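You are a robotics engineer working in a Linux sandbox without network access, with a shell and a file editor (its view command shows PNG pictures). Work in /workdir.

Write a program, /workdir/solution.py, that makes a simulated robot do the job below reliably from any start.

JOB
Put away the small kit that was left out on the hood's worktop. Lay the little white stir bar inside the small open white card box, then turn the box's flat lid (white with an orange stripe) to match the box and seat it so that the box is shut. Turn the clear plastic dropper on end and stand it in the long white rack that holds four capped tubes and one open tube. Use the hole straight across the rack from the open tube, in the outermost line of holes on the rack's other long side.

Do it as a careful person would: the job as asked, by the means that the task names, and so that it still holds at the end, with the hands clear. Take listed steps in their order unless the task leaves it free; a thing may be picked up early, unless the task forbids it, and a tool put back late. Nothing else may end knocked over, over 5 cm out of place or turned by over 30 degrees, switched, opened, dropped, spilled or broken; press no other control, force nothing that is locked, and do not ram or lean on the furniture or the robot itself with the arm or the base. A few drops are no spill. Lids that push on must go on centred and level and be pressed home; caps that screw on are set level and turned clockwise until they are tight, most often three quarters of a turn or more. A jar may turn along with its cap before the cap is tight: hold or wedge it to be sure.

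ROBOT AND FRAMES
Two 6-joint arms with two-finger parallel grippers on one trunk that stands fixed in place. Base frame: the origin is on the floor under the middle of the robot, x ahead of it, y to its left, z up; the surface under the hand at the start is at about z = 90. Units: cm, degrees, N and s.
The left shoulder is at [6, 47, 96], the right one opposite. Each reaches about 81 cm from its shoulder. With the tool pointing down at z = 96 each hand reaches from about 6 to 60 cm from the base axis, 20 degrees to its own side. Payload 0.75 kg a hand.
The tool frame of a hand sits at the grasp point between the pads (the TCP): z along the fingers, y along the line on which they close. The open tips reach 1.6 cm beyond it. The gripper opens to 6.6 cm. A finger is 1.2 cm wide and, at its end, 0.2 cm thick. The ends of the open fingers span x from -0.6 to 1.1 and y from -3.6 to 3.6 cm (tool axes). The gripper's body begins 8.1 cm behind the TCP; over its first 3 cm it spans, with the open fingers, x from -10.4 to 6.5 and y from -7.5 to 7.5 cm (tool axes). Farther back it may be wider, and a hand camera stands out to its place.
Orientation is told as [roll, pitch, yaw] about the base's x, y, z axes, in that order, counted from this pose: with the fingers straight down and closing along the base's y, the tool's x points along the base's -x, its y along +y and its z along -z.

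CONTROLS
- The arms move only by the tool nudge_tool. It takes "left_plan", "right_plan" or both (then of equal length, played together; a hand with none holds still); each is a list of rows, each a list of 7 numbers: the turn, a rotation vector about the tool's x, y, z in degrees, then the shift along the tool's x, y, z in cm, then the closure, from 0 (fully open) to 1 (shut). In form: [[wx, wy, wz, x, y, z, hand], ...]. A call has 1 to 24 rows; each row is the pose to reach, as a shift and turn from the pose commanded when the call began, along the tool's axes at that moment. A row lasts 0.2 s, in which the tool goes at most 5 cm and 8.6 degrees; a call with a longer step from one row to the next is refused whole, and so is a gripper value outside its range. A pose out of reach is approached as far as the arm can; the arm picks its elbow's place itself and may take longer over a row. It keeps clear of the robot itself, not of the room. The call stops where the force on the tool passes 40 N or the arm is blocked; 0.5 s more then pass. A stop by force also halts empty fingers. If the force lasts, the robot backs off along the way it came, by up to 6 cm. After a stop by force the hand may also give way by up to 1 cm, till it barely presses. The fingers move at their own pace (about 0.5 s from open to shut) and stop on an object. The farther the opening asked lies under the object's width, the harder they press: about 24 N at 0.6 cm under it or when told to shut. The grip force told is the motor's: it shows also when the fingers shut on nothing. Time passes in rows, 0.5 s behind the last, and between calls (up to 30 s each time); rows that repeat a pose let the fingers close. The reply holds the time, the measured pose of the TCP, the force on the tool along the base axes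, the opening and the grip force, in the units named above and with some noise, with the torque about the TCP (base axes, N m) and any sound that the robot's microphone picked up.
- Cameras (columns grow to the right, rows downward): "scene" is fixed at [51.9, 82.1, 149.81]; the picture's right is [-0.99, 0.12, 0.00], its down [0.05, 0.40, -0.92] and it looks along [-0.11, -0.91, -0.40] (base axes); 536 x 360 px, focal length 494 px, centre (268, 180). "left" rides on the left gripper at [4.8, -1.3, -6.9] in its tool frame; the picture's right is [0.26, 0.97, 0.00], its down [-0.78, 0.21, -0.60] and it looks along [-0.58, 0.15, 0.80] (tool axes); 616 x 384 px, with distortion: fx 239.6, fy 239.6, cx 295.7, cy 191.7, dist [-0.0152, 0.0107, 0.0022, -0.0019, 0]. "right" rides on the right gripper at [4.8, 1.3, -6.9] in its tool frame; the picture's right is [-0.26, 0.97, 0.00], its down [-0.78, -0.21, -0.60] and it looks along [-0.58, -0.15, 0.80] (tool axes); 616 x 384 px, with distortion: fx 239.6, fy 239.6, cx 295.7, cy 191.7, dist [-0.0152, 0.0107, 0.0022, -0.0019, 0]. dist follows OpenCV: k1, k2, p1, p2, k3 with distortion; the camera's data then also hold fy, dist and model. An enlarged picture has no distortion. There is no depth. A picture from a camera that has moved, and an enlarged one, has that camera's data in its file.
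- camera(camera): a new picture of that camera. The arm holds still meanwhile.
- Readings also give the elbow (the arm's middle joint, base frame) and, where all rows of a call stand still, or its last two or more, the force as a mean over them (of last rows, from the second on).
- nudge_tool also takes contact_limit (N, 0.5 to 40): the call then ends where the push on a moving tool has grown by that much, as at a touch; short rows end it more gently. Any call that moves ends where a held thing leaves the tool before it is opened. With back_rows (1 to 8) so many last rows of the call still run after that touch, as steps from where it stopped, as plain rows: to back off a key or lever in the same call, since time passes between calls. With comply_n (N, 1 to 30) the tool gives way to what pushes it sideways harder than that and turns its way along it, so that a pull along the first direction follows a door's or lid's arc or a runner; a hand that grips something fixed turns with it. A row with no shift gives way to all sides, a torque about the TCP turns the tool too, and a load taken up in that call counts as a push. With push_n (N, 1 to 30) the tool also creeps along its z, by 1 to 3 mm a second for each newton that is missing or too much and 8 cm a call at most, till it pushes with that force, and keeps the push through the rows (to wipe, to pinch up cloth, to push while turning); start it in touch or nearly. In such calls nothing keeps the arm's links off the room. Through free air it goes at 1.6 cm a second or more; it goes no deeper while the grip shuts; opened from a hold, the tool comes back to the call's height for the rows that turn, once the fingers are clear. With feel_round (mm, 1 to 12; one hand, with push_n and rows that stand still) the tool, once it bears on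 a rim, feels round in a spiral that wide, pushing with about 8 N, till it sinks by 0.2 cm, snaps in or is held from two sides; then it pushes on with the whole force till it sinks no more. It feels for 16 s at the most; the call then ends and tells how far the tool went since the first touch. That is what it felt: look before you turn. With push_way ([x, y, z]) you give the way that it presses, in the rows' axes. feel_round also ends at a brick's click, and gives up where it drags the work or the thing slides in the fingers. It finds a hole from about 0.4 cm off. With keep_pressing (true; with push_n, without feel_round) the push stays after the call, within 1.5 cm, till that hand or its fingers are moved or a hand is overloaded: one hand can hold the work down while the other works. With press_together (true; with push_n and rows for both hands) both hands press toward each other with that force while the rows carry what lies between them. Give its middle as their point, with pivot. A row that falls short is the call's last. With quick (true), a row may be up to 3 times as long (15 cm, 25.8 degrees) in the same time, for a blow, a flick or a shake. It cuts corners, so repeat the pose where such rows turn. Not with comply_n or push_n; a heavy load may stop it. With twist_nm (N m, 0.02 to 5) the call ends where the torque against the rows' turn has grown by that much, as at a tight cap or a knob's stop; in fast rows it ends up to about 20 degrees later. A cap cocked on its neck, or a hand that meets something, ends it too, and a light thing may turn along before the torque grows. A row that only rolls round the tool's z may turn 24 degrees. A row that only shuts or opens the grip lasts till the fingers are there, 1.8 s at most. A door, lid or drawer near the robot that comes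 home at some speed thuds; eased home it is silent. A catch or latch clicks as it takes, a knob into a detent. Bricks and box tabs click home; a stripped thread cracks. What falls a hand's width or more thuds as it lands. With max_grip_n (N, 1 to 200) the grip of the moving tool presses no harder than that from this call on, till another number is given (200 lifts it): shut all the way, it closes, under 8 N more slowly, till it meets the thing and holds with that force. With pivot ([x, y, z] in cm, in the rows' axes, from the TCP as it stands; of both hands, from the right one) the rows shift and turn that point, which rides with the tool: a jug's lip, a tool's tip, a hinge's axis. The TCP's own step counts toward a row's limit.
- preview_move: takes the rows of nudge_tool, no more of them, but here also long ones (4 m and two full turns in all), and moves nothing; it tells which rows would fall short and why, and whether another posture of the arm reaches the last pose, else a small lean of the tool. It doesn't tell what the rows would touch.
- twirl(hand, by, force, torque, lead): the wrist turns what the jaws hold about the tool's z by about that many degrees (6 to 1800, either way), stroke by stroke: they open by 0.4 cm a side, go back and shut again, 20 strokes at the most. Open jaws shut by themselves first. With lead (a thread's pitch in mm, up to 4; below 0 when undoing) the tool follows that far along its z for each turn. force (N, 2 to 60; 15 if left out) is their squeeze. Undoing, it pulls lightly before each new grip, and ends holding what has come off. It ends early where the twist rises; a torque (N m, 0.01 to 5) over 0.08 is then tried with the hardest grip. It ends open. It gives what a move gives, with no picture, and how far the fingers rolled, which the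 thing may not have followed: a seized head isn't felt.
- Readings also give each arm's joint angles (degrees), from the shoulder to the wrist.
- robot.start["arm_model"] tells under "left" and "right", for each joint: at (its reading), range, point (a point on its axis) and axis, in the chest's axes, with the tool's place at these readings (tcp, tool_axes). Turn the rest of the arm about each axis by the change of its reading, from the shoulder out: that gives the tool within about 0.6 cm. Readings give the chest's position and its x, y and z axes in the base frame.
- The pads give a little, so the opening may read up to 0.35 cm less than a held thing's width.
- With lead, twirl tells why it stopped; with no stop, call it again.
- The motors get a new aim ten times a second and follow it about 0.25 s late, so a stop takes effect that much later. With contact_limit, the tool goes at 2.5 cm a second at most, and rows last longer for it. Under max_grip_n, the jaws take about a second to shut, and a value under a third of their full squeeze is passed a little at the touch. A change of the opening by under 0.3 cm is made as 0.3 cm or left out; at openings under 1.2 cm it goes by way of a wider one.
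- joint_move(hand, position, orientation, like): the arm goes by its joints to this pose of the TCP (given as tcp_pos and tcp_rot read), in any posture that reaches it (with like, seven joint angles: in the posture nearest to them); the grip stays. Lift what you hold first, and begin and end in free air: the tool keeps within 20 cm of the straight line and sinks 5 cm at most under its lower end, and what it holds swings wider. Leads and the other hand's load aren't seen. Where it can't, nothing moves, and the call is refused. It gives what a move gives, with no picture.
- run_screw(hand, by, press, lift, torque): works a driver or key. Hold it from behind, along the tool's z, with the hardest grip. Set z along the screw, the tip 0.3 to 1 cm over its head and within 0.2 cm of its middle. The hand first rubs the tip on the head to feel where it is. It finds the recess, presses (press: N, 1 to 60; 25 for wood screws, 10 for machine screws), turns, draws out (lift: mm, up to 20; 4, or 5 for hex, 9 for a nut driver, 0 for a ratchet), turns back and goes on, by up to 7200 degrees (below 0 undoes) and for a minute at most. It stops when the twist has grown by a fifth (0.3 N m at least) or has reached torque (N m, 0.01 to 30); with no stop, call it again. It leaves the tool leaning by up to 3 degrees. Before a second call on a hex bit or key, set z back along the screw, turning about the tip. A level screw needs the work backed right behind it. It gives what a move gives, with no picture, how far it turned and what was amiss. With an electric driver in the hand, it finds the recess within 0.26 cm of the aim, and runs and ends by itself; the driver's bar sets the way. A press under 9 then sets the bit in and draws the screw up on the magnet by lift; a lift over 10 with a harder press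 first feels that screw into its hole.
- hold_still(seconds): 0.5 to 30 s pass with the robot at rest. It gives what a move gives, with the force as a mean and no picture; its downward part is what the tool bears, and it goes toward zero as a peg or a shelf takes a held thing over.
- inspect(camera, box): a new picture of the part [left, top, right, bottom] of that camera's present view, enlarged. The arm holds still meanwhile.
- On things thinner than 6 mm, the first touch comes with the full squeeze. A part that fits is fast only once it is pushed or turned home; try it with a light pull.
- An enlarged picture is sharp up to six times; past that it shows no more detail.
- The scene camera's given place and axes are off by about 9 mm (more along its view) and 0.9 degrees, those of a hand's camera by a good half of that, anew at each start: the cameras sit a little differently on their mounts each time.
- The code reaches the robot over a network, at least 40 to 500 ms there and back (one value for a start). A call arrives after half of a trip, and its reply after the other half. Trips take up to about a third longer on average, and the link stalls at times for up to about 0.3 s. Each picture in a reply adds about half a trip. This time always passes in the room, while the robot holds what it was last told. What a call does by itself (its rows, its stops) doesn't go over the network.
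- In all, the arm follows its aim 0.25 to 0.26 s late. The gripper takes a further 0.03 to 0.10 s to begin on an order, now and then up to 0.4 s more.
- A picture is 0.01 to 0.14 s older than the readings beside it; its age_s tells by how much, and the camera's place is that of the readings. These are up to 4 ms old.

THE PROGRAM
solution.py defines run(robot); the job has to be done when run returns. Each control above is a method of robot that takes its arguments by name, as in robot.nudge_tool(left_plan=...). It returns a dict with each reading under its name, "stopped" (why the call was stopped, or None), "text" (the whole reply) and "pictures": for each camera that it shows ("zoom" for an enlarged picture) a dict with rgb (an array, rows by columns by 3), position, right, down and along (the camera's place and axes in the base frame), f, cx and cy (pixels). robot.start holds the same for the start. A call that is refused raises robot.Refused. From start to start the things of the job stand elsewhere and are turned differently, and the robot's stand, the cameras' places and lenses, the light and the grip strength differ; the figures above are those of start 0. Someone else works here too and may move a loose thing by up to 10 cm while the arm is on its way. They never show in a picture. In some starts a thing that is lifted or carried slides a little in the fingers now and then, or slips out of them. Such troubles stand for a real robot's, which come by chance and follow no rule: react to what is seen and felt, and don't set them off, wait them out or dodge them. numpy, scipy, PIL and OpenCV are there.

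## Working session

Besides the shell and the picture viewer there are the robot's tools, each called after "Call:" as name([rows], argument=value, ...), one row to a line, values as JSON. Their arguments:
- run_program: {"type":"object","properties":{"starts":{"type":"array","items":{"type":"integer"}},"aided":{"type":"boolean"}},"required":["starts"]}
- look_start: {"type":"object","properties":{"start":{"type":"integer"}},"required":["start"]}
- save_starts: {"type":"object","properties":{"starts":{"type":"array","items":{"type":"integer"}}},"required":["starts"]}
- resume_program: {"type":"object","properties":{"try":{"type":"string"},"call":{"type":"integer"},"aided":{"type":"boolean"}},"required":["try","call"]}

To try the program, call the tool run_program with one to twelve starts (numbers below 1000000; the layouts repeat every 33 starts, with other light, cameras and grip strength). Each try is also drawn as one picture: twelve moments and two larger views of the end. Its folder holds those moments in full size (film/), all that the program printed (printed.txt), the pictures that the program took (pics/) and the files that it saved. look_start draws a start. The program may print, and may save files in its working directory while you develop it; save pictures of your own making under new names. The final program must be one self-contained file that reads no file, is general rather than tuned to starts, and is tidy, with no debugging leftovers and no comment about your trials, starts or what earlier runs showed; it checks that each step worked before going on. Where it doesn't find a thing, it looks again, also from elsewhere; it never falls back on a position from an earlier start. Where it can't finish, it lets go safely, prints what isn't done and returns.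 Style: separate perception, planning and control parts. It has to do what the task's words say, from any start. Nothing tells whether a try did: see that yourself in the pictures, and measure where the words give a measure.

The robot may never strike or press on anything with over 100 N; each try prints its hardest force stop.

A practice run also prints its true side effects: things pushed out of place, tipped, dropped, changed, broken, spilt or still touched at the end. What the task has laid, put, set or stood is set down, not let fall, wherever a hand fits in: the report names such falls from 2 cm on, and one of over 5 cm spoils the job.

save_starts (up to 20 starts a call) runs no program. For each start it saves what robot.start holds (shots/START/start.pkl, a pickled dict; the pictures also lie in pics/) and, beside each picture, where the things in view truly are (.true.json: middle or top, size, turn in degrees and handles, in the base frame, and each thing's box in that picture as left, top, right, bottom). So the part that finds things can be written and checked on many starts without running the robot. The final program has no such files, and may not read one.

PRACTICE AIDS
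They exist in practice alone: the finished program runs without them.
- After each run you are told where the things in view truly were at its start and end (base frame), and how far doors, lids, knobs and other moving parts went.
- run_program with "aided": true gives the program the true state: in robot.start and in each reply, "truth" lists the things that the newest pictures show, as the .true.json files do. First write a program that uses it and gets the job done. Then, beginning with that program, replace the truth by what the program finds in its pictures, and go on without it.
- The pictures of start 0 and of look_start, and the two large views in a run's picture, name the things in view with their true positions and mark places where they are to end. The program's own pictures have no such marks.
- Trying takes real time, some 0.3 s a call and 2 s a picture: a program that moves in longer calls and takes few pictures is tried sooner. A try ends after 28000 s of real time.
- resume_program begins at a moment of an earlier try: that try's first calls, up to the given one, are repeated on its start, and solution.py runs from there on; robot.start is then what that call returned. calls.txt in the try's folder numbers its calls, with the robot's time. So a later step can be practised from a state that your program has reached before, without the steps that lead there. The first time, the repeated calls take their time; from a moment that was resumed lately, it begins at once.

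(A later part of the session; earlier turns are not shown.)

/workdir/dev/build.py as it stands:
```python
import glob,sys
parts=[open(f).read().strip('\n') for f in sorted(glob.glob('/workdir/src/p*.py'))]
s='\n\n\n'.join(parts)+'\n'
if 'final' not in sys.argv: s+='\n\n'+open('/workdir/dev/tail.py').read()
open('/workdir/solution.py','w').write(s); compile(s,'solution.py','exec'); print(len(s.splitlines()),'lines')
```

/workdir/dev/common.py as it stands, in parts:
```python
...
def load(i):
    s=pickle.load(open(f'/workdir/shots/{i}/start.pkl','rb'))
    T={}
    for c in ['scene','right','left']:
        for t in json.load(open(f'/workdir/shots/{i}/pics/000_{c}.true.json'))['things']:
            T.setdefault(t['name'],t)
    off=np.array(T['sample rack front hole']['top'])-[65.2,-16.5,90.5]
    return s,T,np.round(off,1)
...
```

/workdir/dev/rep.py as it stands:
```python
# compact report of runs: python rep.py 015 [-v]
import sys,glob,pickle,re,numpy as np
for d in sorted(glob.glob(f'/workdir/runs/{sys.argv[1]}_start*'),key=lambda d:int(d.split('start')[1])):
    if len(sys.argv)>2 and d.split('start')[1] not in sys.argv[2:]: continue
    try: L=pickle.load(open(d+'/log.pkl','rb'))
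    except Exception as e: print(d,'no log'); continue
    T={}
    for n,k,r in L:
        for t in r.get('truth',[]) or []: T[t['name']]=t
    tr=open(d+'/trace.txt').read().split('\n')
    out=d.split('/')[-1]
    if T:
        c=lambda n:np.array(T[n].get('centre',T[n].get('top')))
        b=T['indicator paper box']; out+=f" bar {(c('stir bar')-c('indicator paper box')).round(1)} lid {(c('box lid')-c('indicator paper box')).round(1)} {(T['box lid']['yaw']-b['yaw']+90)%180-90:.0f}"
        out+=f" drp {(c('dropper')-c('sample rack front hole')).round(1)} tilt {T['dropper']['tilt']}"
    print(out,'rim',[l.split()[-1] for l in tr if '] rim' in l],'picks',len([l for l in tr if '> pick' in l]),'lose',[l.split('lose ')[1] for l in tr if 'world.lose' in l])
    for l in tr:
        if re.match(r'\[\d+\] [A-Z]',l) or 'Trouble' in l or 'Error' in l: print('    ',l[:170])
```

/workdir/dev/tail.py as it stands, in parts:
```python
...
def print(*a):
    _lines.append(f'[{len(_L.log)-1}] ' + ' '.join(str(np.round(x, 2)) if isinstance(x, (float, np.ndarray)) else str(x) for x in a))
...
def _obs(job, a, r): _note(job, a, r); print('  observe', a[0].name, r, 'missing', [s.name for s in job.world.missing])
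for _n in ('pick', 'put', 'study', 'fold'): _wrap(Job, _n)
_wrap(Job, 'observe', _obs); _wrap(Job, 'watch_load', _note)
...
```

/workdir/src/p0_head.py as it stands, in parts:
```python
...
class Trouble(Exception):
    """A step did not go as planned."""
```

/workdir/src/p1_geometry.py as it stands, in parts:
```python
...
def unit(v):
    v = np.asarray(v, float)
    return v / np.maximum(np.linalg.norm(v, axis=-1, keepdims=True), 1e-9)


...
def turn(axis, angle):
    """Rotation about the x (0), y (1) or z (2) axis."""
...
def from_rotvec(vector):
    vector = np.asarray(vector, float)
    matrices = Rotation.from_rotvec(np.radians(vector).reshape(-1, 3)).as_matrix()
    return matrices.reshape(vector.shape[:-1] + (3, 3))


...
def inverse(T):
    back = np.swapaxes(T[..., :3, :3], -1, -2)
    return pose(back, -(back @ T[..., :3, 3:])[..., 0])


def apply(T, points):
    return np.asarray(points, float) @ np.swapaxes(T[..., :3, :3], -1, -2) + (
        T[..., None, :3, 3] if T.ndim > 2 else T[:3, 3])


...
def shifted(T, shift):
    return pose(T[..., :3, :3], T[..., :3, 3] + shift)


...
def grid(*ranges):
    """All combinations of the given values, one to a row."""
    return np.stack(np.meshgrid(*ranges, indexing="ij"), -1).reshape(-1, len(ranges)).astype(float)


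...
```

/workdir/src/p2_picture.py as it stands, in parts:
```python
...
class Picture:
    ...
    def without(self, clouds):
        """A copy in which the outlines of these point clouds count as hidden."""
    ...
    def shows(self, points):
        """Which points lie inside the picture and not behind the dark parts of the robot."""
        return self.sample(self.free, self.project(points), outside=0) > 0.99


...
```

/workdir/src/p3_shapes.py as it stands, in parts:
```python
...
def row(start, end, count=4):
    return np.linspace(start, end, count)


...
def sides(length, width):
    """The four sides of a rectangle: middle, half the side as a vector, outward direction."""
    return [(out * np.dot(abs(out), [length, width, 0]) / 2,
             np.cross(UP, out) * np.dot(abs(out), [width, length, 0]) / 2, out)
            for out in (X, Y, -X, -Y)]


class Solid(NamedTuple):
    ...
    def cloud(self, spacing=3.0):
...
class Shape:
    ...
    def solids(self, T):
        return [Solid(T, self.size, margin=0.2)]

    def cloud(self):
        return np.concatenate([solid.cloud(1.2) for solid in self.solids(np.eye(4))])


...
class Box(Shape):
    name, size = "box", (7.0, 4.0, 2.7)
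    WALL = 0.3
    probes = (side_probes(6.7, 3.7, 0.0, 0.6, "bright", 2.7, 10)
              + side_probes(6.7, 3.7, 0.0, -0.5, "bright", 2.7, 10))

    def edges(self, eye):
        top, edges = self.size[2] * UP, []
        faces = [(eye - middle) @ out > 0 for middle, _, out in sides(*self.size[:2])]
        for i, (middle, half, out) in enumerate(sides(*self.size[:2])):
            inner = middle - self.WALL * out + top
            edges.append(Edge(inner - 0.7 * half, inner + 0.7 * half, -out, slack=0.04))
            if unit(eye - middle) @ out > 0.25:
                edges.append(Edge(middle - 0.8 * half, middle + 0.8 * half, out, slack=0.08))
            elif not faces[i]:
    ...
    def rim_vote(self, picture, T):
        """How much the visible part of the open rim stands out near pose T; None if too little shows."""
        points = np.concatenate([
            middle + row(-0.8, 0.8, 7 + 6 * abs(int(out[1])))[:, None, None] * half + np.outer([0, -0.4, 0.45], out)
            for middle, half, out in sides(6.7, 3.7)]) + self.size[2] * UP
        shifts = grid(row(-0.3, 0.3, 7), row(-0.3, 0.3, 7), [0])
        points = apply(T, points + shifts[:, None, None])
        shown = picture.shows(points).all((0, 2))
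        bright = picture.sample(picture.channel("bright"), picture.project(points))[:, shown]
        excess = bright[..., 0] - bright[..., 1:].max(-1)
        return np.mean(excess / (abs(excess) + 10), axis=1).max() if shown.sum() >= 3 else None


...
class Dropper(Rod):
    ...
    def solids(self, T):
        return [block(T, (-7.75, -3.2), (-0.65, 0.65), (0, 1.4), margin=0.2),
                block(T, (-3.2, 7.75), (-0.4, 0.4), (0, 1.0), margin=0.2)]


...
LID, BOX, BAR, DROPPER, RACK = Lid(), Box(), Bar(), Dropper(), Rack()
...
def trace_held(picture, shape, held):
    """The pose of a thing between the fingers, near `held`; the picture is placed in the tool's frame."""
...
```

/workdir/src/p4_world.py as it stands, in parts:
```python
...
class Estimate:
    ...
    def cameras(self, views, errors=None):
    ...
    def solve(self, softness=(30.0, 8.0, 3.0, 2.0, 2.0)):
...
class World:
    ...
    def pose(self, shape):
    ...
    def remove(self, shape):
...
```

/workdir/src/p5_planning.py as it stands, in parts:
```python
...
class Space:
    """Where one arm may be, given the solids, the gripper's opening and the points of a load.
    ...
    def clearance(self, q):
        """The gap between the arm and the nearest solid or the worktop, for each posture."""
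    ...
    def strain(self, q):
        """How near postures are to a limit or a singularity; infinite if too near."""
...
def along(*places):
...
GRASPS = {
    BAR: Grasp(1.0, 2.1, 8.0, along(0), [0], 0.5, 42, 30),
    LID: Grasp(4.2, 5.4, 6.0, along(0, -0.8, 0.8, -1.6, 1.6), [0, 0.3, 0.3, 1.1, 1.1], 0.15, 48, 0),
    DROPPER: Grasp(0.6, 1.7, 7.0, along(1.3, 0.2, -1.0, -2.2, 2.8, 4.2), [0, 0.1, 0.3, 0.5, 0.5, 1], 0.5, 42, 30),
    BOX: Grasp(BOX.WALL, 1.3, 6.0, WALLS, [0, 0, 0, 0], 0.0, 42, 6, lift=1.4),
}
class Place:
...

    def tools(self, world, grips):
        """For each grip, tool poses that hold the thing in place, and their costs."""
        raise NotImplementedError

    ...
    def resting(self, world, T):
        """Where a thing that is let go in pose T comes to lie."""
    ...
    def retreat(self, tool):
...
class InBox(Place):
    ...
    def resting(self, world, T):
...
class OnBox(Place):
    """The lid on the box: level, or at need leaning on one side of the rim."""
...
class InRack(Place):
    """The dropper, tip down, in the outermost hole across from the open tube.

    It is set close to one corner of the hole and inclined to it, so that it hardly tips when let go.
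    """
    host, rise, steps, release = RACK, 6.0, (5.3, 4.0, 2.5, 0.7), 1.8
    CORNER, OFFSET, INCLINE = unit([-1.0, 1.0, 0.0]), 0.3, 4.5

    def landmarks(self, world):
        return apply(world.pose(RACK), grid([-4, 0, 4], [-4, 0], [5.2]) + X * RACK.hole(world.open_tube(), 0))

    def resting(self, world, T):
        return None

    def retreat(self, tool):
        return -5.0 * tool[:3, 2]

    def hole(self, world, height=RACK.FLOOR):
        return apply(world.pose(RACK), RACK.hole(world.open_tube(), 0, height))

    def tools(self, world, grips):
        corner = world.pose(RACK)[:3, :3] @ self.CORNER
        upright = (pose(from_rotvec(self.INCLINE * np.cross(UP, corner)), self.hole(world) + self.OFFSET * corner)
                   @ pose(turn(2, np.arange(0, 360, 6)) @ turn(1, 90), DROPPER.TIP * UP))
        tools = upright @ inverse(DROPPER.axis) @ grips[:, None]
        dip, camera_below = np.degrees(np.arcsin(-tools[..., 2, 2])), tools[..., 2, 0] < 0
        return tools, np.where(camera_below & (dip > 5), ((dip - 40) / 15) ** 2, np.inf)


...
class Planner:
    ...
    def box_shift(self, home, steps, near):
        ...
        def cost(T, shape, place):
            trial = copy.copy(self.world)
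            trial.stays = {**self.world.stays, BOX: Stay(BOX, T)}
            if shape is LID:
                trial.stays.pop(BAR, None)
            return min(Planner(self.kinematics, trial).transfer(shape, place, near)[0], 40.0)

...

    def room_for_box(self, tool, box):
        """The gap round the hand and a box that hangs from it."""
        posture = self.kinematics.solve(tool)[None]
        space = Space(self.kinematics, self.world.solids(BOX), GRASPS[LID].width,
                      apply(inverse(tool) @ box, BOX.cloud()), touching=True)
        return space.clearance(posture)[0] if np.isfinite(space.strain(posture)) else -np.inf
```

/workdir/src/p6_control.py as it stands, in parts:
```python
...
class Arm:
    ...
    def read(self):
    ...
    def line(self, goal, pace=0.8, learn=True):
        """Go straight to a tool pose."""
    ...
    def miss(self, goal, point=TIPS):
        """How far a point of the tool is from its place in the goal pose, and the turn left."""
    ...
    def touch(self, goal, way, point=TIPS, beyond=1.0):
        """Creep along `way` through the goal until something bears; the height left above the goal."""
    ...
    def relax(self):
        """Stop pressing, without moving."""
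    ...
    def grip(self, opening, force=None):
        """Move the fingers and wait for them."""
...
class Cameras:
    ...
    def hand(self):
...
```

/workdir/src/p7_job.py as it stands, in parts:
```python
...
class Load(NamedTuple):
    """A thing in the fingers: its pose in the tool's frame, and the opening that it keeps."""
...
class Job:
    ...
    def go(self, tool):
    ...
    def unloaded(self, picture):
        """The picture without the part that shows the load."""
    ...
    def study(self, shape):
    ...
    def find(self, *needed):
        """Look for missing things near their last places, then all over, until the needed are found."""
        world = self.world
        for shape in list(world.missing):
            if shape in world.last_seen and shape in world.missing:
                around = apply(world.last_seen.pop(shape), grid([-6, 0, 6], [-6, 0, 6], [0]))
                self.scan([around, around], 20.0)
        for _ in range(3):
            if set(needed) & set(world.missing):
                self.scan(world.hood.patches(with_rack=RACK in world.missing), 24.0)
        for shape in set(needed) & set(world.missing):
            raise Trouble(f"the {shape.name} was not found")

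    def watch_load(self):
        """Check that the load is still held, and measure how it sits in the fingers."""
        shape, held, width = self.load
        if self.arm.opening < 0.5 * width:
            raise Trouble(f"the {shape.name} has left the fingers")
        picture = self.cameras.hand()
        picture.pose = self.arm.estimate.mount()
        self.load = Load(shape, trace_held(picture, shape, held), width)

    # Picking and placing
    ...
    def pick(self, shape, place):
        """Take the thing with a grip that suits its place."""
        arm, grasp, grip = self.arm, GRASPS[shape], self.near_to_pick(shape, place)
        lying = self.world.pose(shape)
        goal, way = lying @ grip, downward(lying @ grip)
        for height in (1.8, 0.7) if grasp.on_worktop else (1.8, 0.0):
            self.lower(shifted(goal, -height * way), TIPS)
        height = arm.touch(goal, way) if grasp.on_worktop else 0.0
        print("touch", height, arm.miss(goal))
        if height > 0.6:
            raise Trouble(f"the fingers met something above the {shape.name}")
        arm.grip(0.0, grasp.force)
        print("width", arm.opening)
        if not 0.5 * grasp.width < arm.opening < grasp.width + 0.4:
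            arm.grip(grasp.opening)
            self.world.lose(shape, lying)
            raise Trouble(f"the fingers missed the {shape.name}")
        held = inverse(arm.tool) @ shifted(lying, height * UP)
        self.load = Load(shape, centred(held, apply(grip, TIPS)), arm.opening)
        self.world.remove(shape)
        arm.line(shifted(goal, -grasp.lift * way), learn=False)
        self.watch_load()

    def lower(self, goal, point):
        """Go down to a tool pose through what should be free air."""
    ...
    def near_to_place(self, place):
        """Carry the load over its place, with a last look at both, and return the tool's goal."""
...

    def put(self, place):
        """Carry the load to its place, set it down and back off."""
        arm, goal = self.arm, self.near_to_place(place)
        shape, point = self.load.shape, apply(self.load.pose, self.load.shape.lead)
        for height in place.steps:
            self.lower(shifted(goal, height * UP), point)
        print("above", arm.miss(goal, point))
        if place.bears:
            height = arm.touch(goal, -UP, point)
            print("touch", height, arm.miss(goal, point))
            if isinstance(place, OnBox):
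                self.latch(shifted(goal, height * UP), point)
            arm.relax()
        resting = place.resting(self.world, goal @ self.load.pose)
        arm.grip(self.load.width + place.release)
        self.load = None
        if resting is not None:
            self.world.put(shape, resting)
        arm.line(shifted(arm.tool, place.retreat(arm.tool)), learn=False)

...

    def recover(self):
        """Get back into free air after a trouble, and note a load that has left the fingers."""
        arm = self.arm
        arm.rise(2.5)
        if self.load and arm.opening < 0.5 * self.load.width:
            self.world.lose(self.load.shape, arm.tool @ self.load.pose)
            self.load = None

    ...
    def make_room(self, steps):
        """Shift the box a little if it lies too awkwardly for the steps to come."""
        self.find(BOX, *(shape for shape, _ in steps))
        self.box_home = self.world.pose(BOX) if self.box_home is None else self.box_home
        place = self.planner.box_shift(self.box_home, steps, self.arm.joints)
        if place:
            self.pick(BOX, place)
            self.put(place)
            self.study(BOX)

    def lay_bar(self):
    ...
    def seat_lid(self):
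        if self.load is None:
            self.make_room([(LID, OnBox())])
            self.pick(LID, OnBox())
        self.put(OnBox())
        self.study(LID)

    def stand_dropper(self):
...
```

```bash
cd /workdir && python - <<'EOF'
import re
def sub(path,a,b):
    s=open(path).read(); assert s.count(a)==1,(path,a,s.count(a)); open(path,'w').write(s.replace(a,b))
P='src/p5_planning.py'
sub(P,'''    """The dropper, tip down, in the outermost hole across from the open tube.

    It is set close to one corner of the hole and inclined to it, so that it hardly tips when let go.
    """
    host, rise, steps, release = RACK, 6.0, (5.3, 4.0, 2.5, 0.7), 1.8
    CORNER, OFFSET, INCLINE = unit([-1.0, 1.0, 0.0]), 0.3, 4.5
''','''    """The dropper, tip down, in the outermost hole across from the open tube.

    It is inclined to one corner of the hole, so that it can rest there without tipping over.
    """
    host, rise, steps, release = RACK, 6.0, (5.3, 3.9, 2.2, 0.7), 2.8
    CORNER, INCLINE = unit([-1.0, 1.0, 0.0]), 5.5
''')
sub(P,'''        corner = world.pose(RACK)[:3, :3] @ self.CORNER
        upright = (pose(from_rotvec(self.INCLINE * np.cross(UP, corner)), self.hole(world) + self.OFFSET * corner)
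''','''        upright = (pose(from_rotvec(self.INCLINE * np.cross(UP, self.corner(world))), self.hole(world))
''')
sub(P,'''    def tools(self, world, grips):
        upright =''','''    def corner(self, world):
        return world.pose(RACK)[:3, :3] @ self.CORNER

    def tools(self, world, grips):
        upright =''')
sub(P,'''    def room_for_box(self, tool, box):
        """The gap round the hand and a box that hangs from it."""
        posture = self.kinematics.solve(tool)[None]
        space = Space(self.kinematics, self.world.solids(BOX), GRASPS[LID].width,
                      apply(inverse(tool) @ box, BOX.cloud()), touching=True)
        return space.clearance(posture)[0] if np.isfinite(space.strain(posture)) else -np.inf
''','''    def trial_pulls(self, lens, seated, lid):
        """Small moves of the seated lid, those first that best bare the rim of a box left behind."""
        box = self.world.pose(BOX)
        space = Space(self.kinematics, self.world.solids(BOX), GRASPS[LID].width,
                      apply(inverse(seated) @ box, BOX.cloud()), touching=True)
        lens = lens.without(space.outlines[:2] + [apply(lid, LID.cloud())])
        distance, bearing = grid([1.6, 2.4], np.arange(0, 360, 30)).T
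        tools = shifted(seated, distance[:, None] * turn(2, bearing)[:, :, 0] + 0.8 * UP)
        points = apply(inverse(tools) @ box, BOX.RIM.reshape(-1, 3))
        bared = lens.shows(points).reshape(len(tools), -1, 3).all(2).sum(1)
        postures = self.kinematics.solve(tools)
        usable = np.isfinite(space.strain(postures)) & (space.clearance(postures) > -0.2)
        return tools[np.argsort(distance - np.where(usable, bared, -99))]
''')
P='src/p3_shapes.py'
sub(P,'''    WALL = 0.3
''','''    WALL = 0.3
    RIM = np.concatenate([
        middle + row(-0.8, 0.8, 7 + 6 * abs(int(out[1])))[:, None, None] * half + np.outer([0, -0.4, 0.45], out)
        for middle, half, out in sides(6.7, 3.7)]) + size[2] * UP
''')
sub(P,'''        points = np.concatenate([
            middle + row(-0.8, 0.8, 7 + 6 * abs(int(out[1])))[:, None, None] * half + np.outer([0, -0.4, 0.45], out)
            for middle, half, out in sides(6.7, 3.7)]) + self.size[2] * UP
        shifts = grid(row(-0.3, 0.3, 7), row(-0.3, 0.3, 7), [0])
        points = apply(T, points + shifts[:, None, None])
''','''        shifts = grid(row(-0.3, 0.3, 7), row(-0.3, 0.3, 7), [0])
        points = apply(T, self.RIM + shifts[:, None, None])
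''')
P='src/p7_job.py'
s=open(P).read()
a=s.index('    def put(self, place):'); b=s.index('    def recover(self):')
s=s[:a]+'''    def set_down(self, place):
        """Carry the load to its place and lower it there; the tool's pose at which it bears."""
        arm, goal = self.arm, self.near_to_place(place)
        point = apply(self.load.pose, self.load.shape.lead)
        for height in place.steps:
            self.lower(shifted(goal, height * UP), point)
        print("above", arm.miss(goal, point))
        height = arm.touch(goal, -UP, point) if place.bears else 0.0
        print("touch", height, arm.miss(goal, point))
        return shifted(goal, height * UP)

    def let_go(self, place, seated):
        """Open the fingers gently and back off."""
        arm, (shape, held, width) = self.arm, self.load
        for opening in (width + 0.4, width + place.release):
            arm.grip(opening)
        self.load, resting = None, place.resting(self.world, seated @ held)
        if resting is not None:
            self.world.put(shape, resting)
        arm.line(shifted(arm.tool, place.retreat(arm.tool)), learn=False)

    def put(self, place):
        seated = self.set_down(place)
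        if place.bears:
            self.arm.relax()
        self.let_go(place, seated)

    def press_home(self, seated):
        """Press the lid home and try it with a light pull: the box has to come along."""
        arm, box, point = self.arm, self.world.pose(BOX), self.load.pose[:3, 3]
        arm.grip(0.0, 14.0)
        arm.line(shifted(seated, -1.4 * UP), pace=0.3, learn=False)
        print("pressed", arm.miss(seated, point), arm.opening, arm.reading[arm.side + "_grip_force"])
        arm.relax()
        arm.line(shifted(seated, 0.8 * UP), learn=False)
        self.watch_load()
        for aside in self.planner.trial_pulls(self.lens(), seated, self.load.pose)[:3]:
            arm.line(aside)
            vote = BOX.rim_vote(self.unloaded(self.cameras.hand()), box)
            print("rim", vote)
            if vote is not None:
                break
        if vote is None or vote > 0.3:
            raise Trouble("the lid has not taken hold")
        arm.line(shifted(seated, 0.7 * UP))
        arm.touch(seated, -UP, point)
        arm.relax()

'''+s[b:]
s=s.replace('''        self.put(OnBox())
        self.study(LID)
''','''        seated = self.set_down(OnBox())
        self.press_home(seated)
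        self.let_go(OnBox(), seated)
        self.study(LID)
''')
s=s.replace('''        self.put(place)
        hole = place.hole(self.world)
''','''        seated = self.set_down(place)
        self.arm.line(shifted(seated, 0.35 * place.corner(self.world) - 0.3 * UP), pace=0.3, learn=False)
        self.let_go(place, seated)
        self.cameras.hand()
        hole = place.hole(self.world)
''')
s=s.replace("        for _ in range(3):\n            points = hole","        for _ in range(1):\n            points = hole")
s=s.replace('''        self.load = Load(shape, trace_held(picture, shape, held), width)
''','''        if shape is LID:
            self.load = Load(shape, trace_held(picture, shape, held), width)
''')
s=s.replace('''        self.world.remove(shape)
        arm.line(''','''        self.world.remove(shape)
        self.cameras.hand()
        arm.line(''')
open(P,'w').write(s)
sub('dev/tail.py',"('pick', 'put', 'study', 'fold')","('pick', 'set_down', 'let_go', 'press_home', 'study', 'fold')")
EOF
python dev/build.py
```

```text
2090 lines
```

Call:
run_program(starts=[25,16,0,2,3,5,7,9,10,11], aided=true)

```text
start 25: the program ran to its end; ended at 500 s after 273 calls; force stops 0; side effects: none; picture: runs/018_start25/film.png
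truly, at the start (base frame, cm): stir bar middle [33.8, -10.2, 90.5], turned 108.0 degrees; indicator paper box middle [43.0, -5.5, 91.3], turned 87.0 degrees; dropper middle [44.8, -18.8, 90.7], turned 166.0 degrees; sample rack front hole top [60.2, -16.5, 90.5], turned -92.0 degrees; thermometer middle [44.8, -36.4, 116.6], turned -135.0 degrees; heat knob middle [32.9, -31.5, 96.6], turned to 0.0 degrees (shut 0.0, open 270.0); large flask middle [44.8, -36.0, 110.1], turned -104.0 degrees; stir knob middle [32.9, -41.0, 96.6], turned to 90.0 degrees (shut 0.0, open 270.0); hotplate stirrer middle [41.3, -36.2, 115.0], turned -90.0 degrees; box lid middle [38.0, -5.0, 90.1], turned -90.0 degrees; small beaker middle [60.0, 41.0, 93.6], turned -125.0 degrees; teaspoon middle [58.5, 60.5, 90.7], turned -84.0 degrees; battery balance tare key middle [65.1, 49.0, 93.6], slid to -0.0 (shut 0.0, open 0.2); tube cap middle [65.7, -24.3, 99.9], turned -115.0 degrees; tube cap middle [65.8, -22.4, 99.9], turned -70.0 degrees; tube cap middle [65.8, -20.5, 99.9], turned -105.0 degrees
truly, at the end (base frame, cm): indicator paper box middle [44.9, -6.4, 91.3], turned 87.0 degrees; dropper middle [61.0, -15.7, 98.2], turned -143.0 degrees; sample rack front hole top [60.4, -16.4, 90.5], turned -92.0 degrees; stir knob middle [32.9, -41.0, 96.6], turned to 90.0 degrees (shut 0.0, open 270.0); heat knob middle [32.9, -31.5, 96.6], turned to 0.0 degrees (shut 0.0, open 270.0); large flask middle [44.8, -36.0, 110.1], turned -104.0 degrees; thermometer middle [44.8, -36.4, 116.6], turned -135.0 degrees; hotplate stirrer middle [41.3, -36.2, 115.0], turned -90.0 degrees; funnel adaptor middle [41.2, -74.3, 107.9], turned -131.0 degrees; filter funnel middle [41.5, -73.8,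 118.7], turned -104.0 degrees
truly, parts that move: heat knob turns from 0 (shut) to 270 (open) degrees: 0 at the start, 0 to 0 on the way, 0 at the end; stir knob turns from 0 (shut) to 270 (open) degrees: 90 at the start, 90 to 90 on the way, 90 at the end; battery balance tare key slides from 0 (shut) to 2 (open) mm: -0 at the start, -0 to -0 on the way, -0 at the end
[128] Trying again: the fingers missed the lid.
[212] Trying again: the fingers missed the dropper. cpu 61s calls 274

start 16: the program ran to its end; ended at 320 s after 181 calls; force stops 0; side effects: none; picture: runs/018_start16/film.png
truly, at the start (base frame, cm): stir bar middle [37.2, -13.3, 90.5], turned -77.0 degrees; indicator paper box middle [47.8, -19.7, 91.3], turned 33.0 degrees; dropper middle [54.2, -6.2, 90.7], turned 76.0 degrees; sample rack front hole top [65.2, -16.5, 90.5], turned -92.0 degrees; heat knob middle [37.9, -31.5, 96.6], turned to 0.0 degrees (shut 0.0, open 270.0); thermometer middle [49.8, -36.4, 116.6], turned -135.0 degrees; large flask middle [49.8, -36.0, 110.1], turned -104.0 degrees; stir knob middle [37.9, -41.0, 96.6], turned to 90.0 degrees (shut 0.0, open 270.0); hotplate stirrer middle [46.3, -36.2, 115.0], turned -90.0 degrees; box lid middle [43.0, -5.0, 90.1], turned -90.0 degrees; small beaker middle [65.0, 41.0, 93.6], turned -125.0 degrees; teaspoon middle [63.5, 60.5, 90.7], turned -84.0 degrees; battery balance tare key middle [70.1, 49.0, 93.6], slid to -0.0 (shut 0.0, open 0.2); rubber stopper middle [66.0, 17.0, 103.7], turned -60.0 degrees; mixer switch middle [70.1, 27.6, 92.9], turned to -11.0 degrees (shut -11.0, open 11.0); medium beaker middle [68.0, 73.0, 94.8], turned -62.0 degrees
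truly, at the end (base frame, cm): indicator paper box middle [47.7, -19.8, 91.3], turned 32.0 degrees; dropper middle [66.0, -15.7, 98.2], turned -139.0 degrees; sample rack front hole top [65.5, -16.4, 90.5], turned -92.0 degrees; stir knob middle [37.9, -41.0, 96.6], turned to 90.0 degrees (shut 0.0, open 270.0); heat knob middle [37.9, -31.5, 96.6], turned to 0.0 degrees (shut 0.0, open 270.0); large flask middle [49.8, -36.0, 110.1], turned -104.0 degrees; thermometer middle [49.8, -36.4, 116.6], turned -135.0 degrees; hotplate stirrer middle [46.3, -36.2, 115.0], turned -90.0 degrees; box lid middle [47.7, -19.8, 92.9], turned -148.0 degrees; funnel adaptor middle [46.2, -74.3, 107.9], turned -131.0 degrees
truly, parts that move: heat knob turns from 0 (shut) to 270 (open) degrees: 0 at the start, 0 to 0 on the way, 0 at the end; stir knob turns from 0 (shut) to 270 (open) degrees: 90 at the start, 90 to 90 on the way, 90 at the end; battery balance tare key slides from 0 (shut) to 2 (open) mm: -0 at the start, -0 to -0 on the way, -0 at the end; mixer switch turns from -11 (shut) to 11 (open) degrees: -11 at the start, -11 to -11 on the way, -11 at the end
 cpu 30s calls 182

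start 0: the program ran to its end; ended at 436 s after 260 calls; force stops 0; side effects: none; picture: runs/018_start0/film.png
truly, at the start (base frame, cm): stir bar middle [40.9, -21.4, 90.5], turned -82.0 degrees; indicator paper box middle [48.1, -19.7, 91.3], turned -141.0 degrees; dropper middle [55.0, -13.0, 90.7], turned -90.0 degrees; sample rack front hole top [65.2, -16.5, 90.5], turned -92.0 degrees; heat knob middle [37.9, -31.5, 96.6], turned to 0.0 degrees (shut 0.0, open 270.0); large flask middle [49.8, -36.0, 110.1], turned -104.0 degrees; stir knob middle [37.9, -41.0, 96.6], turned to 90.0 degrees (shut 0.0, open 270.0); thermometer middle [49.8, -36.4, 116.6], turned -135.0 degrees; hotplate stirrer middle [46.3, -36.2, 115.0], turned -90.0 degrees; small beaker middle [65.0, 41.0, 93.6], turned -125.0 degrees; box lid middle [43.0, -5.0, 90.1], turned -90.0 degrees; teaspoon middle [63.5, 60.5, 90.7], turned -84.0 degrees; battery balance tare key middle [70.1, 49.1, 93.6], slid to -0.0 (shut 0.0, open 0.2); mixer switch middle [70.1, 27.6, 92.9], turned to -11.0 degrees (shut -11.0, open 11.0); rubber stopper middle [66.0, 17.0, 103.7], turned -60.0 degrees; tube cap middle [70.7, -24.3, 99.9], turned -115.0 degrees
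truly, at the end (base frame, cm): indicator paper box middle [48.1, -19.6, 91.3], turned -141.0 degrees; dropper middle [65.9, -15.7, 98.2], turned -147.0 degrees; sample rack front hole top [65.4, -16.4, 90.5], turned -92.0 degrees; stir knob middle [37.9, -41.0, 96.6], turned to 90.0 degrees (shut 0.0, open 270.0); heat knob middle [37.9, -31.5, 96.6], turned to 0.0 degrees (shut 0.0, open 270.0); large flask middle [49.8, -36.0, 110.1], turned -104.0 degrees; thermometer middle [49.8, -36.4, 116.6], turned -135.0 degrees; hotplate stirrer middle [46.3, -36.2, 115.0], turned -90.0 degrees; box lid middle [48.1, -19.6, 92.9], turned 39.0 degrees
truly, parts that move: heat knob turns from 0 (shut) to 270 (open) degrees: 0 at the start, 0 to 0 on the way, 0 at the end; stir knob turns from 0 (shut) to 270 (open) degrees: 90 at the start, 90 to 90 on the way, 90 at the end; battery balance tare key slides from 0 (shut) to 2 (open) mm: -0 at the start, -0 to -0 on the way, -0 at the end; mixer switch turns from -11 (shut) to 11 (open) degrees: -11 at the start, -11 to -11 on the way, -11 at the end
[99] Trying again: a move was cut short (stopped in row 5 (right hand): the held thing left the tool; the commanded pose is now the measured one). cpu 43s calls 261

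start 2: the program ran to its end; ended at 318 s after 190 calls; force stops 0; side effects: none; picture: runs/018_start2/film.png
truly, at the start (base frame, cm): stir bar middle [42.5, -24.3, 90.5], turned 31.0 degrees; indicator paper box middle [33.3, -12.7, 91.4], turned 163.0 degrees; dropper middle [48.0, -13.3, 90.7], turned 56.0 degrees; sample rack front hole top [60.2, -16.5, 90.5], turned -92.0 degrees; heat knob middle [32.9, -31.5, 96.6], turned to 0.0 degrees (shut 0.0, open 270.0); large flask middle [44.8, -36.0, 110.1], turned -104.0 degrees; stir knob middle [32.9, -41.0, 96.6], turned to 90.0 degrees (shut 0.0, open 270.0); hotplate stirrer middle [41.3, -36.2, 115.0], turned -90.0 degrees; box lid middle [38.0, -5.0, 90.1], turned -90.0 degrees; small beaker middle [60.0, 41.0, 93.6], turned -125.0 degrees; teaspoon middle [58.5, 60.5, 90.7], turned -84.0 degrees; battery balance tare key middle [65.1, 49.1, 93.6], slid to -0.0 (shut 0.0, open 0.2); tube cap middle [65.7, -24.3, 99.9], turned -115.0 degrees; tube cap middle [65.8, -22.4, 99.9], turned -70.0 degrees; tube cap middle [65.8, -20.5, 99.9], turned -105.0 degrees; tube cap middle [65.9, -18.6, 99.9], turned -120.0 degrees
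truly, at the end (base frame, cm): indicator paper box middle [33.4, -12.5, 91.4], turned 163.0 degrees; dropper middle [60.8, -15.9, 98.3], turned -150.0 degrees; sample rack front hole top [60.3, -16.5, 90.5], turned -92.0 degrees; heat knob middle [32.9, -31.5, 96.6], turned to 0.0 degrees (shut 0.0, open 270.0); large flask middle [44.8, -36.0, 110.1], turned -104.0 degrees; hotplate stirrer middle [41.3, -36.2, 115.0], turned -90.0 degrees; box lid middle [33.4, -12.5, 92.9], turned -17.0 degrees
truly, parts that move: heat knob turns from 0 (shut) to 270 (open) degrees: 0 at the start, 0 to 0 on the way, 0 at the end; stir knob turns from 0 (shut) to 270 (open) degrees: 90 at the start, 90 to 90 on the way, 90 at the end; battery balance tare key slides from 0 (shut) to 2 (open) mm: -0 at the start, -0 to -0 on the way, -0 at the end; mixer switch turns from -11 (shut) to 11 (open) degrees: -11 at the start, -11 to -11 on the way, -11 at the end
 cpu 33s calls 191

start 3: the program ran to its end; ended at 505 s after 306 calls; force stops 0; side effects: none; picture: runs/018_start3/film.png
truly, at the start (base frame, cm): stir bar middle [41.7, -25.5, 90.5], turned -17.0 degrees; indicator paper box middle [42.8, -10.6, 91.3], turned -180.0 degrees; dropper middle [39.3, -15.5, 90.7], turned 2.0 degrees; sample rack front hole top [60.2, -16.5, 90.5], turned -92.0 degrees; thermometer middle [44.8, -36.4, 116.6], turned -135.0 degrees; large flask middle [44.8, -36.0, 110.1], turned -104.0 degrees; heat knob middle [32.9, -31.5, 96.6], turned to 0.0 degrees (shut 0.0, open 270.0); stir knob middle [32.9, -41.0, 96.6], turned to 90.0 degrees (shut 0.0, open 270.0); hotplate stirrer middle [41.3, -36.2, 115.0], turned -90.0 degrees; hotplate power switch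 middle [39.9, -44.3, 92.9], turned to 11.0 degrees (shut -11.0, open 11.0); box lid middle [38.0, -5.0, 90.1], turned -90.0 degrees; small beaker middle [60.0, 41.0, 93.6], turned -125.0 degrees; tube cap middle [65.7, -24.3, 99.9], turned -115.0 degrees; tube cap middle [65.8, -22.4, 99.9], turned -70.0 degrees; tube cap middle [65.8, -20.5, 99.9], turned -105.0 degrees; teaspoon middle [58.5, 60.5, 90.7], turned -84.0 degrees
truly, at the end (base frame, cm): indicator paper box middle [42.8, -10.9, 91.3], turned -176.0 degrees; dropper middle [60.9, -19.6, 98.2], turned -151.0 degrees; sample rack front hole top [60.5, -16.4, 90.5], turned -91.0 degrees; stir knob middle [32.9, -41.0, 96.6], turned to 90.0 degrees (shut 0.0, open 270.0); heat knob middle [32.9, -31.5, 96.6], turned to 0.0 degrees (shut 0.0, open 270.0); large flask middle [44.8, -36.0, 110.1], turned -104.0 degrees; thermometer middle [44.8, -36.4, 116.6], turned -135.0 degrees; hotplate power switch middle [39.9, -44.3, 92.9], turned to 11.0 degrees (shut -11.0, open 11.0); hotplate stirrer middle [41.3, -36.2, 115.0], turned -90.0 degrees; funnel adaptor middle [41.2, -74.3, 107.9], turned -131.0 degrees
truly, parts that move: heat knob turns from 0 (shut) to 270 (open) degrees: 0 at the start, 0 to 0 on the way, 0 at the end; stir knob turns from 0 (shut) to 270 (open) degrees: 90 at the start, 90 to 90 on the way, 90 at the end; hotplate power switch turns from -11 (shut) to 11 (open) degrees: 11 at the start, 11 to 11 on the way, 11 at the end
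[94] Trying again: the lid has left the fingers.
[120] Trying again: the fingers missed the lid.
[145] Trying again: the fingers missed the lid.
[171] Trying again: the fingers missed the lid. cpu 51s calls 307

start 5: the program ran to its end; ended at 303 s after 194 calls; force stops 0; side effects: none; picture: runs/018_start5/film.png
truly, at the start (base frame, cm): stir bar middle [31.8, -6.6, 90.5], turned -151.0 degrees; indicator paper box middle [38.7, -1.4, 91.3], turned -94.0 degrees; dropper middle [47.1, -2.9, 90.7], turned -66.0 degrees; sample rack front hole top [60.2, -1.5, 90.5], turned -92.0 degrees; heat knob middle [32.9, -16.5, 96.6], turned to 0.0 degrees (shut 0.0, open 270.0); large flask middle [44.8, -21.0, 110.1], turned -104.0 degrees; thermometer middle [44.8, -21.4, 116.6], turned -135.0 degrees; stir knob middle [32.9, -26.0, 96.6], turned to 90.0 degrees (shut 0.0, open 270.0); hotplate stirrer middle [41.3, -21.2, 115.0], turned -90.0 degrees; box lid middle [38.0, 10.0, 90.1], turned -90.0 degrees; tube cap middle [65.7, -9.3, 99.9], turned -115.0 degrees; tube cap middle [65.8, -7.4, 99.9], turned -70.0 degrees; tube cap middle [65.8, -5.5, 99.9], turned -105.0 degrees; tube cap middle [65.9, -3.6, 99.9], turned -120.0 degrees; sample tube middle [65.7, -9.3, 95.3], turned -115.0 degrees; sample tube middle [65.8, -7.4, 95.3], turned -70.0 degrees
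truly, at the end (base frame, cm): stir bar middle [38.7, -1.8, 90.9], turned 87.0 degrees; indicator paper box middle [38.7, -1.5, 91.3], turned -93.0 degrees; dropper middle [61.1, -0.2, 97.9], turned -105.0 degrees; sample rack front hole top [60.4, -1.5, 90.5], turned -92.0 degrees; stir knob middle [32.9, -26.0, 96.6], turned to 90.0 degrees (shut 0.0, open 270.0); heat knob middle [32.9, -16.5, 96.6], turned to 0.0 degrees (shut 0.0, open 270.0); funnel clamp middle [38.7, -62.1, 111.0], turned -131.0 degrees; funnel adaptor middle [41.2, -59.3, 107.9], turned -131.0 degrees; stand clamp jaw middle [42.7, -57.4, 110.9], turned to 0.3 degrees (shut 0.0, open 55.0); filter funnel middle [41.5, -58.8, 118.7], turned -104.0 degrees; large flask middle [44.8, -21.0, 110.1], turned -104.0 degrees; thermometer middle [44.8, -21.4, 116.6], turned -135.0 degrees; hotplate stirrer middle [41.3, -21.2, 115.0], turned -90.0 degrees; filter flask middle [41.9, -58.6, 99.6], turned -131.0 degrees; retort stand middle [42.9, -56.5, 121.0], turned -90.0 degrees
truly, parts that move: heat knob turns from 0 (shut) to 270 (open) degrees: 0 at the start, 0 to 0 on the way, 0 at the end; stir knob turns from 0 (shut) to 270 (open) degrees: 90 at the start, 90 to 90 on the way, 90 at the end; stand clamp jaw turns from 0 (shut) to 55 (open) degrees: 0.3 at the start, 0.3 to 0.3 on the way, 0.3 at the end
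 cpu 36s calls 195

start 7: the program ran to its end; ended at 279 s after 188 calls; force stops 0; side effects: none; picture: runs/018_start7/film.png
truly, at the start (base frame, cm): stir bar middle [42.0, -23.3, 90.5], turned 19.0 degrees; indicator paper box middle [43.9, -16.0, 91.3], turned -98.0 degrees; dropper middle [51.0, -10.2, 90.7], turned 73.0 degrees; sample rack front hole top [65.2, -16.5, 90.5], turned -92.0 degrees; heat knob middle [37.9, -31.5, 96.6], turned to 0.0 degrees (shut 0.0, open 270.0); large flask middle [49.8, -36.0, 110.1], turned -104.0 degrees; stir knob middle [37.9, -41.0, 96.6], turned to 90.0 degrees (shut 0.0, open 270.0); hotplate stirrer middle [46.3, -36.2, 115.0], turned -90.0 degrees; box lid middle [43.0, -5.0, 90.1], turned -90.0 degrees; small beaker middle [65.0, 41.0, 93.6], turned -125.0 degrees; tube cap middle [70.7, -24.3, 99.9], turned -115.0 degrees; tube cap middle [70.8, -22.4, 99.9], turned -70.0 degrees; teaspoon middle [63.5, 60.5, 90.7], turned -84.0 degrees; tube cap middle [70.8, -20.5, 99.9], turned -105.0 degrees; tube cap middle [70.9, -18.6, 99.9], turned -120.0 degrees; sample tube middle [70.7, -24.3, 95.3], turned -115.0 degrees
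truly, at the end (base frame, cm): indicator paper box middle [44.0, -16.3, 91.3], turned -98.0 degrees; dropper middle [65.9, -15.8, 98.3], turned -146.0 degrees; sample rack front hole top [65.5, -16.4, 90.5], turned -92.0 degrees; stir knob middle [37.9, -41.0, 96.6], turned to 90.0 degrees (shut 0.0, open 270.0); heat knob middle [37.9, -31.5, 96.6], turned to 0.0 degrees (shut 0.0, open 270.0); large flask middle [49.8, -36.0, 110.1], turned -104.0 degrees; hotplate stirrer middle [46.3, -36.2, 115.0], turned -90.0 degrees; box lid middle [44.0, -16.3, 92.9], turned -99.0 degrees
truly, parts that move: heat knob turns from 0 (shut) to 270 (open) degrees: 0 at the start, 0 to 0 on the way, 0 at the end; stir knob turns from 0 (shut) to 270 (open) degrees: 90 at the start, 90 to 90 on the way, 90 at the end
 cpu 31s calls 189

start 9: the program ran to its end; ended at 374 s after 229 calls; force stops 0; side effects: none; picture: runs/018_start9/film.png
truly, at the start (base frame, cm): stir bar middle [33.6, 5.9, 90.5], turned -62.0 degrees; indicator paper box middle [39.9, 3.6, 91.3], turned 1.0 degrees; dropper middle [47.8, -0.6, 90.7], turned -89.0 degrees; sample rack front hole top [60.2, -1.5, 90.5], turned -92.0 degrees; heat knob middle [32.9, -16.5, 96.6], turned to 0.0 degrees (shut 0.0, open 270.0); rubber stopper middle [61.0, 32.0, 103.7], turned -60.0 degrees; large flask middle [44.8, -21.0, 110.1], turned -104.0 degrees; stir knob middle [32.9, -26.0, 96.6], turned to 90.0 degrees (shut 0.0, open 270.0); thermometer middle [44.8, -21.4, 116.6], turned -135.0 degrees; hotplate stirrer middle [41.3, -21.2, 115.0], turned -90.0 degrees; box lid middle [38.0, 10.0, 90.1], turned -90.0 degrees; small flask middle [61.0, 32.0, 96.8], turned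 -60.0 degrees; mixer switch middle [65.1, 42.6, 92.9], turned to -11.0 degrees (shut -11.0, open 11.0); mixer cup middle [72.0, 45.0, 100.0], slid to -0.0 (shut 0.0, open 0.4); sample rack middle [63.1, -0.7, 92.6], turned -92.0 degrees; tube cap middle [65.9, -3.6, 99.9], turned -120.0 degrees
truly, at the end (base frame, cm): indicator paper box middle [40.4, -4.1, 91.3], turned 8.0 degrees; dropper middle [61.0, -0.9, 98.3], turned -140.0 degrees; sample rack front hole top [60.5, -1.4, 90.5], turned -92.0 degrees; stir knob middle [32.9, -26.0, 96.6], turned to 90.0 degrees (shut 0.0, open 270.0); heat knob middle [32.9, -16.5, 96.6], turned to 0.0 degrees (shut 0.0, open 270.0); funnel clamp middle [38.7, -62.1, 111.0], turned -131.0 degrees; funnel adaptor middle [41.2, -59.3, 107.9], turned -131.0 degrees; filter funnel middle [41.5, -58.8, 118.7], turned -104.0 degrees; large flask middle [44.8, -21.0, 110.1], turned -104.0 degrees; thermometer middle [44.8, -21.4, 116.6], turned -135.0 degrees; hotplate stirrer middle [41.3, -21.2, 115.0], turned -90.0 degrees; filter flask middle [41.9, -58.6, 99.6], turned -131.0 degrees; retort stand middle [42.9, -56.5, 121.0], turned -90.0 degrees
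truly, parts that move: heat knob turns from 0 (shut) to 270 (open) degrees: 0 at the start, 0 to 0 on the way, 0 at the end; stir knob turns from 0 (shut) to 270 (open) degrees: 90 at the start, 90 to 90 on the way, 90 at the end; mixer switch turns from -11 (shut) to 11 (open) degrees: -11 at the start, -11 to -11 on the way, -11 at the end; mixer cup slides from 0 (shut) to 4 (open) mm: -0 at the start, -0 to -0 on the way, -0 at the end
 cpu 37s calls 230

start 10: the program ran to its end; ended at 422 s after 237 calls; force stops 0; side effects: none; picture: runs/018_start10/film.png
truly, at the start (base frame, cm): stir bar middle [35.4, -8.8, 90.5], turned 28.0 degrees; indicator paper box middle [42.8, -4.9, 91.3], turned 66.0 degrees; dropper middle [42.5, 8.2, 90.7], turned 81.0 degrees; sample rack front hole top [60.2, -1.5, 90.5], turned -92.0 degrees; heat knob middle [32.9, -16.5, 96.6], turned to 0.0 degrees (shut 0.0, open 270.0); large flask middle [44.8, -21.0, 110.1], turned -104.0 degrees; thermometer middle [44.8, -21.4, 116.6], turned -135.0 degrees; stir knob middle [32.9, -26.0, 96.6], turned to 90.0 degrees (shut 0.0, open 270.0); hotplate stirrer middle [41.3, -21.2, 115.0], turned -90.0 degrees; box lid middle [38.0, 10.0, 90.1], turned -90.0 degrees; tube cap middle [65.7, -9.3, 99.9], turned -115.0 degrees; tube cap middle [65.8, -7.4, 99.9], turned -70.0 degrees; tube cap middle [65.8, -5.5, 99.9], turned -105.0 degrees; sample tube middle [65.7, -9.3, 95.3], turned -115.0 degrees; tube cap middle [65.9, -3.6, 99.9], turned -120.0 degrees; sample tube middle [65.8, -7.4, 95.3], turned -70.0 degrees
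truly, at the end (base frame, cm): stir bar middle [44.8, -1.6, 90.9], turned -113.0 degrees; indicator paper box middle [44.7, -1.6, 91.3], turned 65.0 degrees; dropper middle [61.4, 0.0, 97.6], turned -138.0 degrees; sample rack front hole top [60.3, -1.2, 90.5], turned -92.0 degrees; stir knob middle [32.9, -26.0, 96.6], turned to 90.0 degrees (shut 0.0, open 270.0); heat knob middle [32.9, -16.5, 96.6], turned to 0.0 degrees (shut 0.0, open 270.0); funnel clamp middle [38.7, -62.1, 111.0], turned -131.0 degrees; funnel adaptor middle [41.2, -59.3, 107.9], turned -131.0 degrees; stand clamp jaw middle [42.7, -57.4, 110.9], turned to 0.3 degrees (shut 0.0, open 55.0); filter funnel middle [41.5, -58.7, 118.7], turned -104.0 degrees; large flask middle [44.8, -21.0, 110.1], turned -104.0 degrees; thermometer middle [44.8, -21.4, 116.6], turned -135.0 degrees; hotplate stirrer middle [41.3, -21.2, 115.0], turned -90.0 degrees; filter flask middle [41.9, -58.6, 99.6], turned -131.0 degrees; retort stand middle [42.9, -56.5, 121.0], turned -90.0 degrees
truly, parts that move: heat knob turns from 0 (shut) to 270 (open) degrees: 0 at the start, 0 to 0 on the way, 0 at the end; stir knob turns from 0 (shut) to 270 (open) degrees: 90 at the start, 90 to 90 on the way, 90 at the end; stand clamp jaw turns from 0 (shut) to 55 (open) degrees: 0.3 at the start, 0.3 to 0.3 on the way, 0.3 at the end
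 cpu 81s calls 238

start 11: the program ran to its end; ended at 331 s after 171 calls; force stops 0; side effects: none; picture: runs/018_start11/film.png
truly, at the start (base frame, cm): stir bar middle [36.9, -22.0, 90.5], turned 150.0 degrees; indicator paper box middle [45.4, -14.3, 91.3], turned 94.0 degrees; dropper middle [50.0, -13.0, 90.7], turned -90.0 degrees; sample rack front hole top [60.2, -16.5, 90.5], turned -92.0 degrees; heat knob middle [32.9, -31.5, 96.6], turned to 0.0 degrees (shut 0.0, open 270.0); large flask middle [44.8, -36.0, 110.1], turned -104.0 degrees; thermometer middle [44.8, -36.4, 116.6], turned -135.0 degrees; stir knob middle [32.9, -41.0, 96.6], turned to 90.0 degrees (shut 0.0, open 270.0); hotplate stirrer middle [41.3, -36.2, 115.0], turned -90.0 degrees; small beaker middle [60.0, 41.0, 93.6], turned -125.0 degrees; box lid middle [38.0, -5.0, 90.1], turned -90.0 degrees; teaspoon middle [58.5, 60.5, 90.7], turned -84.0 degrees; battery balance tare key middle [65.1, 49.1, 93.6], slid to -0.0 (shut 0.0, open 0.2); mixer switch middle [65.1, 27.6, 92.9], turned to -11.0 degrees (shut -11.0, open 11.0); rubber stopper middle [61.0, 17.0, 103.7], turned -60.0 degrees; mixer cup middle [72.0, 30.0, 100.0], slid to -0.0 (shut 0.0, open 0.4)
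truly, at the end (base frame, cm): stir bar middle [36.9, -22.0, 90.5], turned 150.0 degrees; indicator paper box middle [43.2, -9.4, 91.3], turned 95.0 degrees; dropper middle [50.0, -13.0, 90.7], turned -90.0 degrees; sample rack front hole top [60.2, -16.5, 90.5], turned -92.0 degrees; heat knob middle [32.9, -31.5, 96.6], turned to 0.0 degrees (shut 0.0, open 270.0); hotplate stirrer middle [41.3, -36.2, 115.0], turned -90.0 degrees; box lid middle [38.0, -5.0, 90.1], turned -90.0 degrees; large flask middle [44.8, -36.0, 110.1], turned -104.0 degrees; sample rack middle [63.1, -15.7, 92.6], turned -92.0 degrees; sample tube middle [65.9, -18.6, 95.3], turned -120.0 degrees; tube cap middle [65.8, -22.4, 99.9], turned -70.0 degrees; tube cap middle [65.7, -24.3, 99.9], turned -115.0 degrees; tube cap middle [65.8, -20.5, 99.9], turned -105.0 degrees; blank tube middle [65.9, -16.7, 94.5], turned -90.0 degrees; tube cap middle [65.9, -18.6, 99.9], turned -120.0 degrees; thermometer middle [44.8, -36.4, 116.6], turned -135.0 degrees
truly, parts that move: heat knob turns from 0 (shut) to 270 (open) degrees: 0 at the start, 0 to 0 on the way, 0 at the end; stir knob turns from 0 (shut) to 270 (open) degrees: 90 at the start, 90 to 90 on the way, 90 at the end; battery balance tare key slides from 0 (shut) to 2 (open) mm: -0 at the start, -0 to -0 on the way, -0 at the end; mixer switch turns from -11 (shut) to 11 (open) degrees: -11 at the start, -11 to -11 on the way, -11 at the end; mixer cup slides from 0 (shut) to 4 (open) mm: -0 at the start, -0 to -0 on the way, -0 at the end
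Traceback (most recent call last):
  File "solution.py", line 2086, in run
    try: _run(_L)
         ~~~~^^^^
  File "solution.py", line 2046, in run
    job.attempt(step)
    ~~~~~~~~~~~^^^^^^
  File "solution.py", line 2039, in attempt
    raise Trouble("it failed again and again")
<run_path>.Trouble: it failed again and again

[52] Trying again: the fingers missed the stir bar.
[78] Trying again: the fingers missed the stir bar.
[101] Trying again: the fingers missed the stir bar.
[132] Trying again: the stir bar could not be seen from close by.
[169] Trying again: the fingers missed the stir bar.
[171] Traceback (most recent call last):
  File "solution.py", line 2086, in run
    try: _run(_L)
         ~~~~^^^^
  File "solution.py", line 2046,  cpu 54s calls 172
```

```bash
cd /workdir; python dev/rep.py 018
```

```text
018_start0 bar [ 0.   0.  -0.4] lid [0.  0.  1.6] 0 drp [0.5 0.7 7.7] tilt 82 rim ['-0.2288338'] picks 5 lose ['lid']
     [99] Trying again: a move was cut short (stopped in row 5 (right hand): the held thing left the tool; the commanded pose is now the measured one).
018_start2 bar [ 0.1  0.1 -0.5] lid [0.  0.  1.5] 0 drp [0.5 0.6 7.8] tilt 84 rim ['-0.2555968'] picks 3 lose []
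018_start3 bar [ 0.   0.1 -0.4] lid [0.  0.  1.6] 0 drp [ 0.4 -3.2  7.7] tilt 83 rim ['0.016087528'] picks 7 lose ['lid', 'lid', 'lid', 'lid']
     [94] Trying again: the lid has left the fingers.
     [120] Trying again: the fingers missed the lid.
     [145] Trying again: the fingers missed the lid.
     [171] Trying again: the fingers missed the lid.
018_start5 bar [ 0.  -0.3 -0.4] lid [0.  0.  1.6] -1 drp [0.7 1.3 7.4] tilt 67 rim ['0.008069878'] picks 3 lose []
018_start7 bar [ 0.1  0.1 -0.4] lid [0.  0.  1.6] -1 drp [0.4 0.6 7.8] tilt 83 rim ['0.11319208'] picks 3 lose []
018_start9 bar [-0.1  0.  -0.4] lid [0.  0.  1.6] -1 drp [0.5 0.5 7.8] tilt 83 rim ['-0.18083556'] picks 4 lose ['box']
018_start10 bar [ 0.1  0.  -0.4] lid [0.  0.  1.6] 0 drp [1.1 1.2 7.1] tilt 63 rim ['-0.22973959'] picks 4 lose ['box']
018_start11 bar [ -6.3 -12.6  -0.8] lid [-5.2  4.4 -1.2] -5 drp [-10.2   3.5   0.2] tilt 0 rim [] picks 5 lose ['stir bar', 'box', 'stir bar', 'stir bar', 'stir bar']
     [52] Trying again: the fingers missed the stir bar.
     [78] Trying again: the fingers missed the stir bar.
     [101] Trying again: the fingers missed the stir bar.
     [132] Trying again: the stir bar could not be seen from close by.
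     [169] Trying again: the fingers missed the stir bar.
     [171] Traceback (most recent call last):
         raise Trouble("it failed again and again")
     <run_path>.Trouble: it failed again and again
018_start16 bar [ 0.2  0.1 -0.4] lid [0.  0.  1.6] 0 drp [0.5 0.7 7.7] tilt 83 rim ['-0.3018078'] picks 3 lose []
018_start25 bar [ 0.1 -0.2 -0.4] lid [0.  0.  1.6] 0 drp [0.6 0.7 7.7] tilt 83 rim ['-0.04887065'] picks 6 lose ['lid', 'dropper']
     [128] Trying again: the fingers missed the lid.
     [212] Trying again: the fingers missed the dropper.
```

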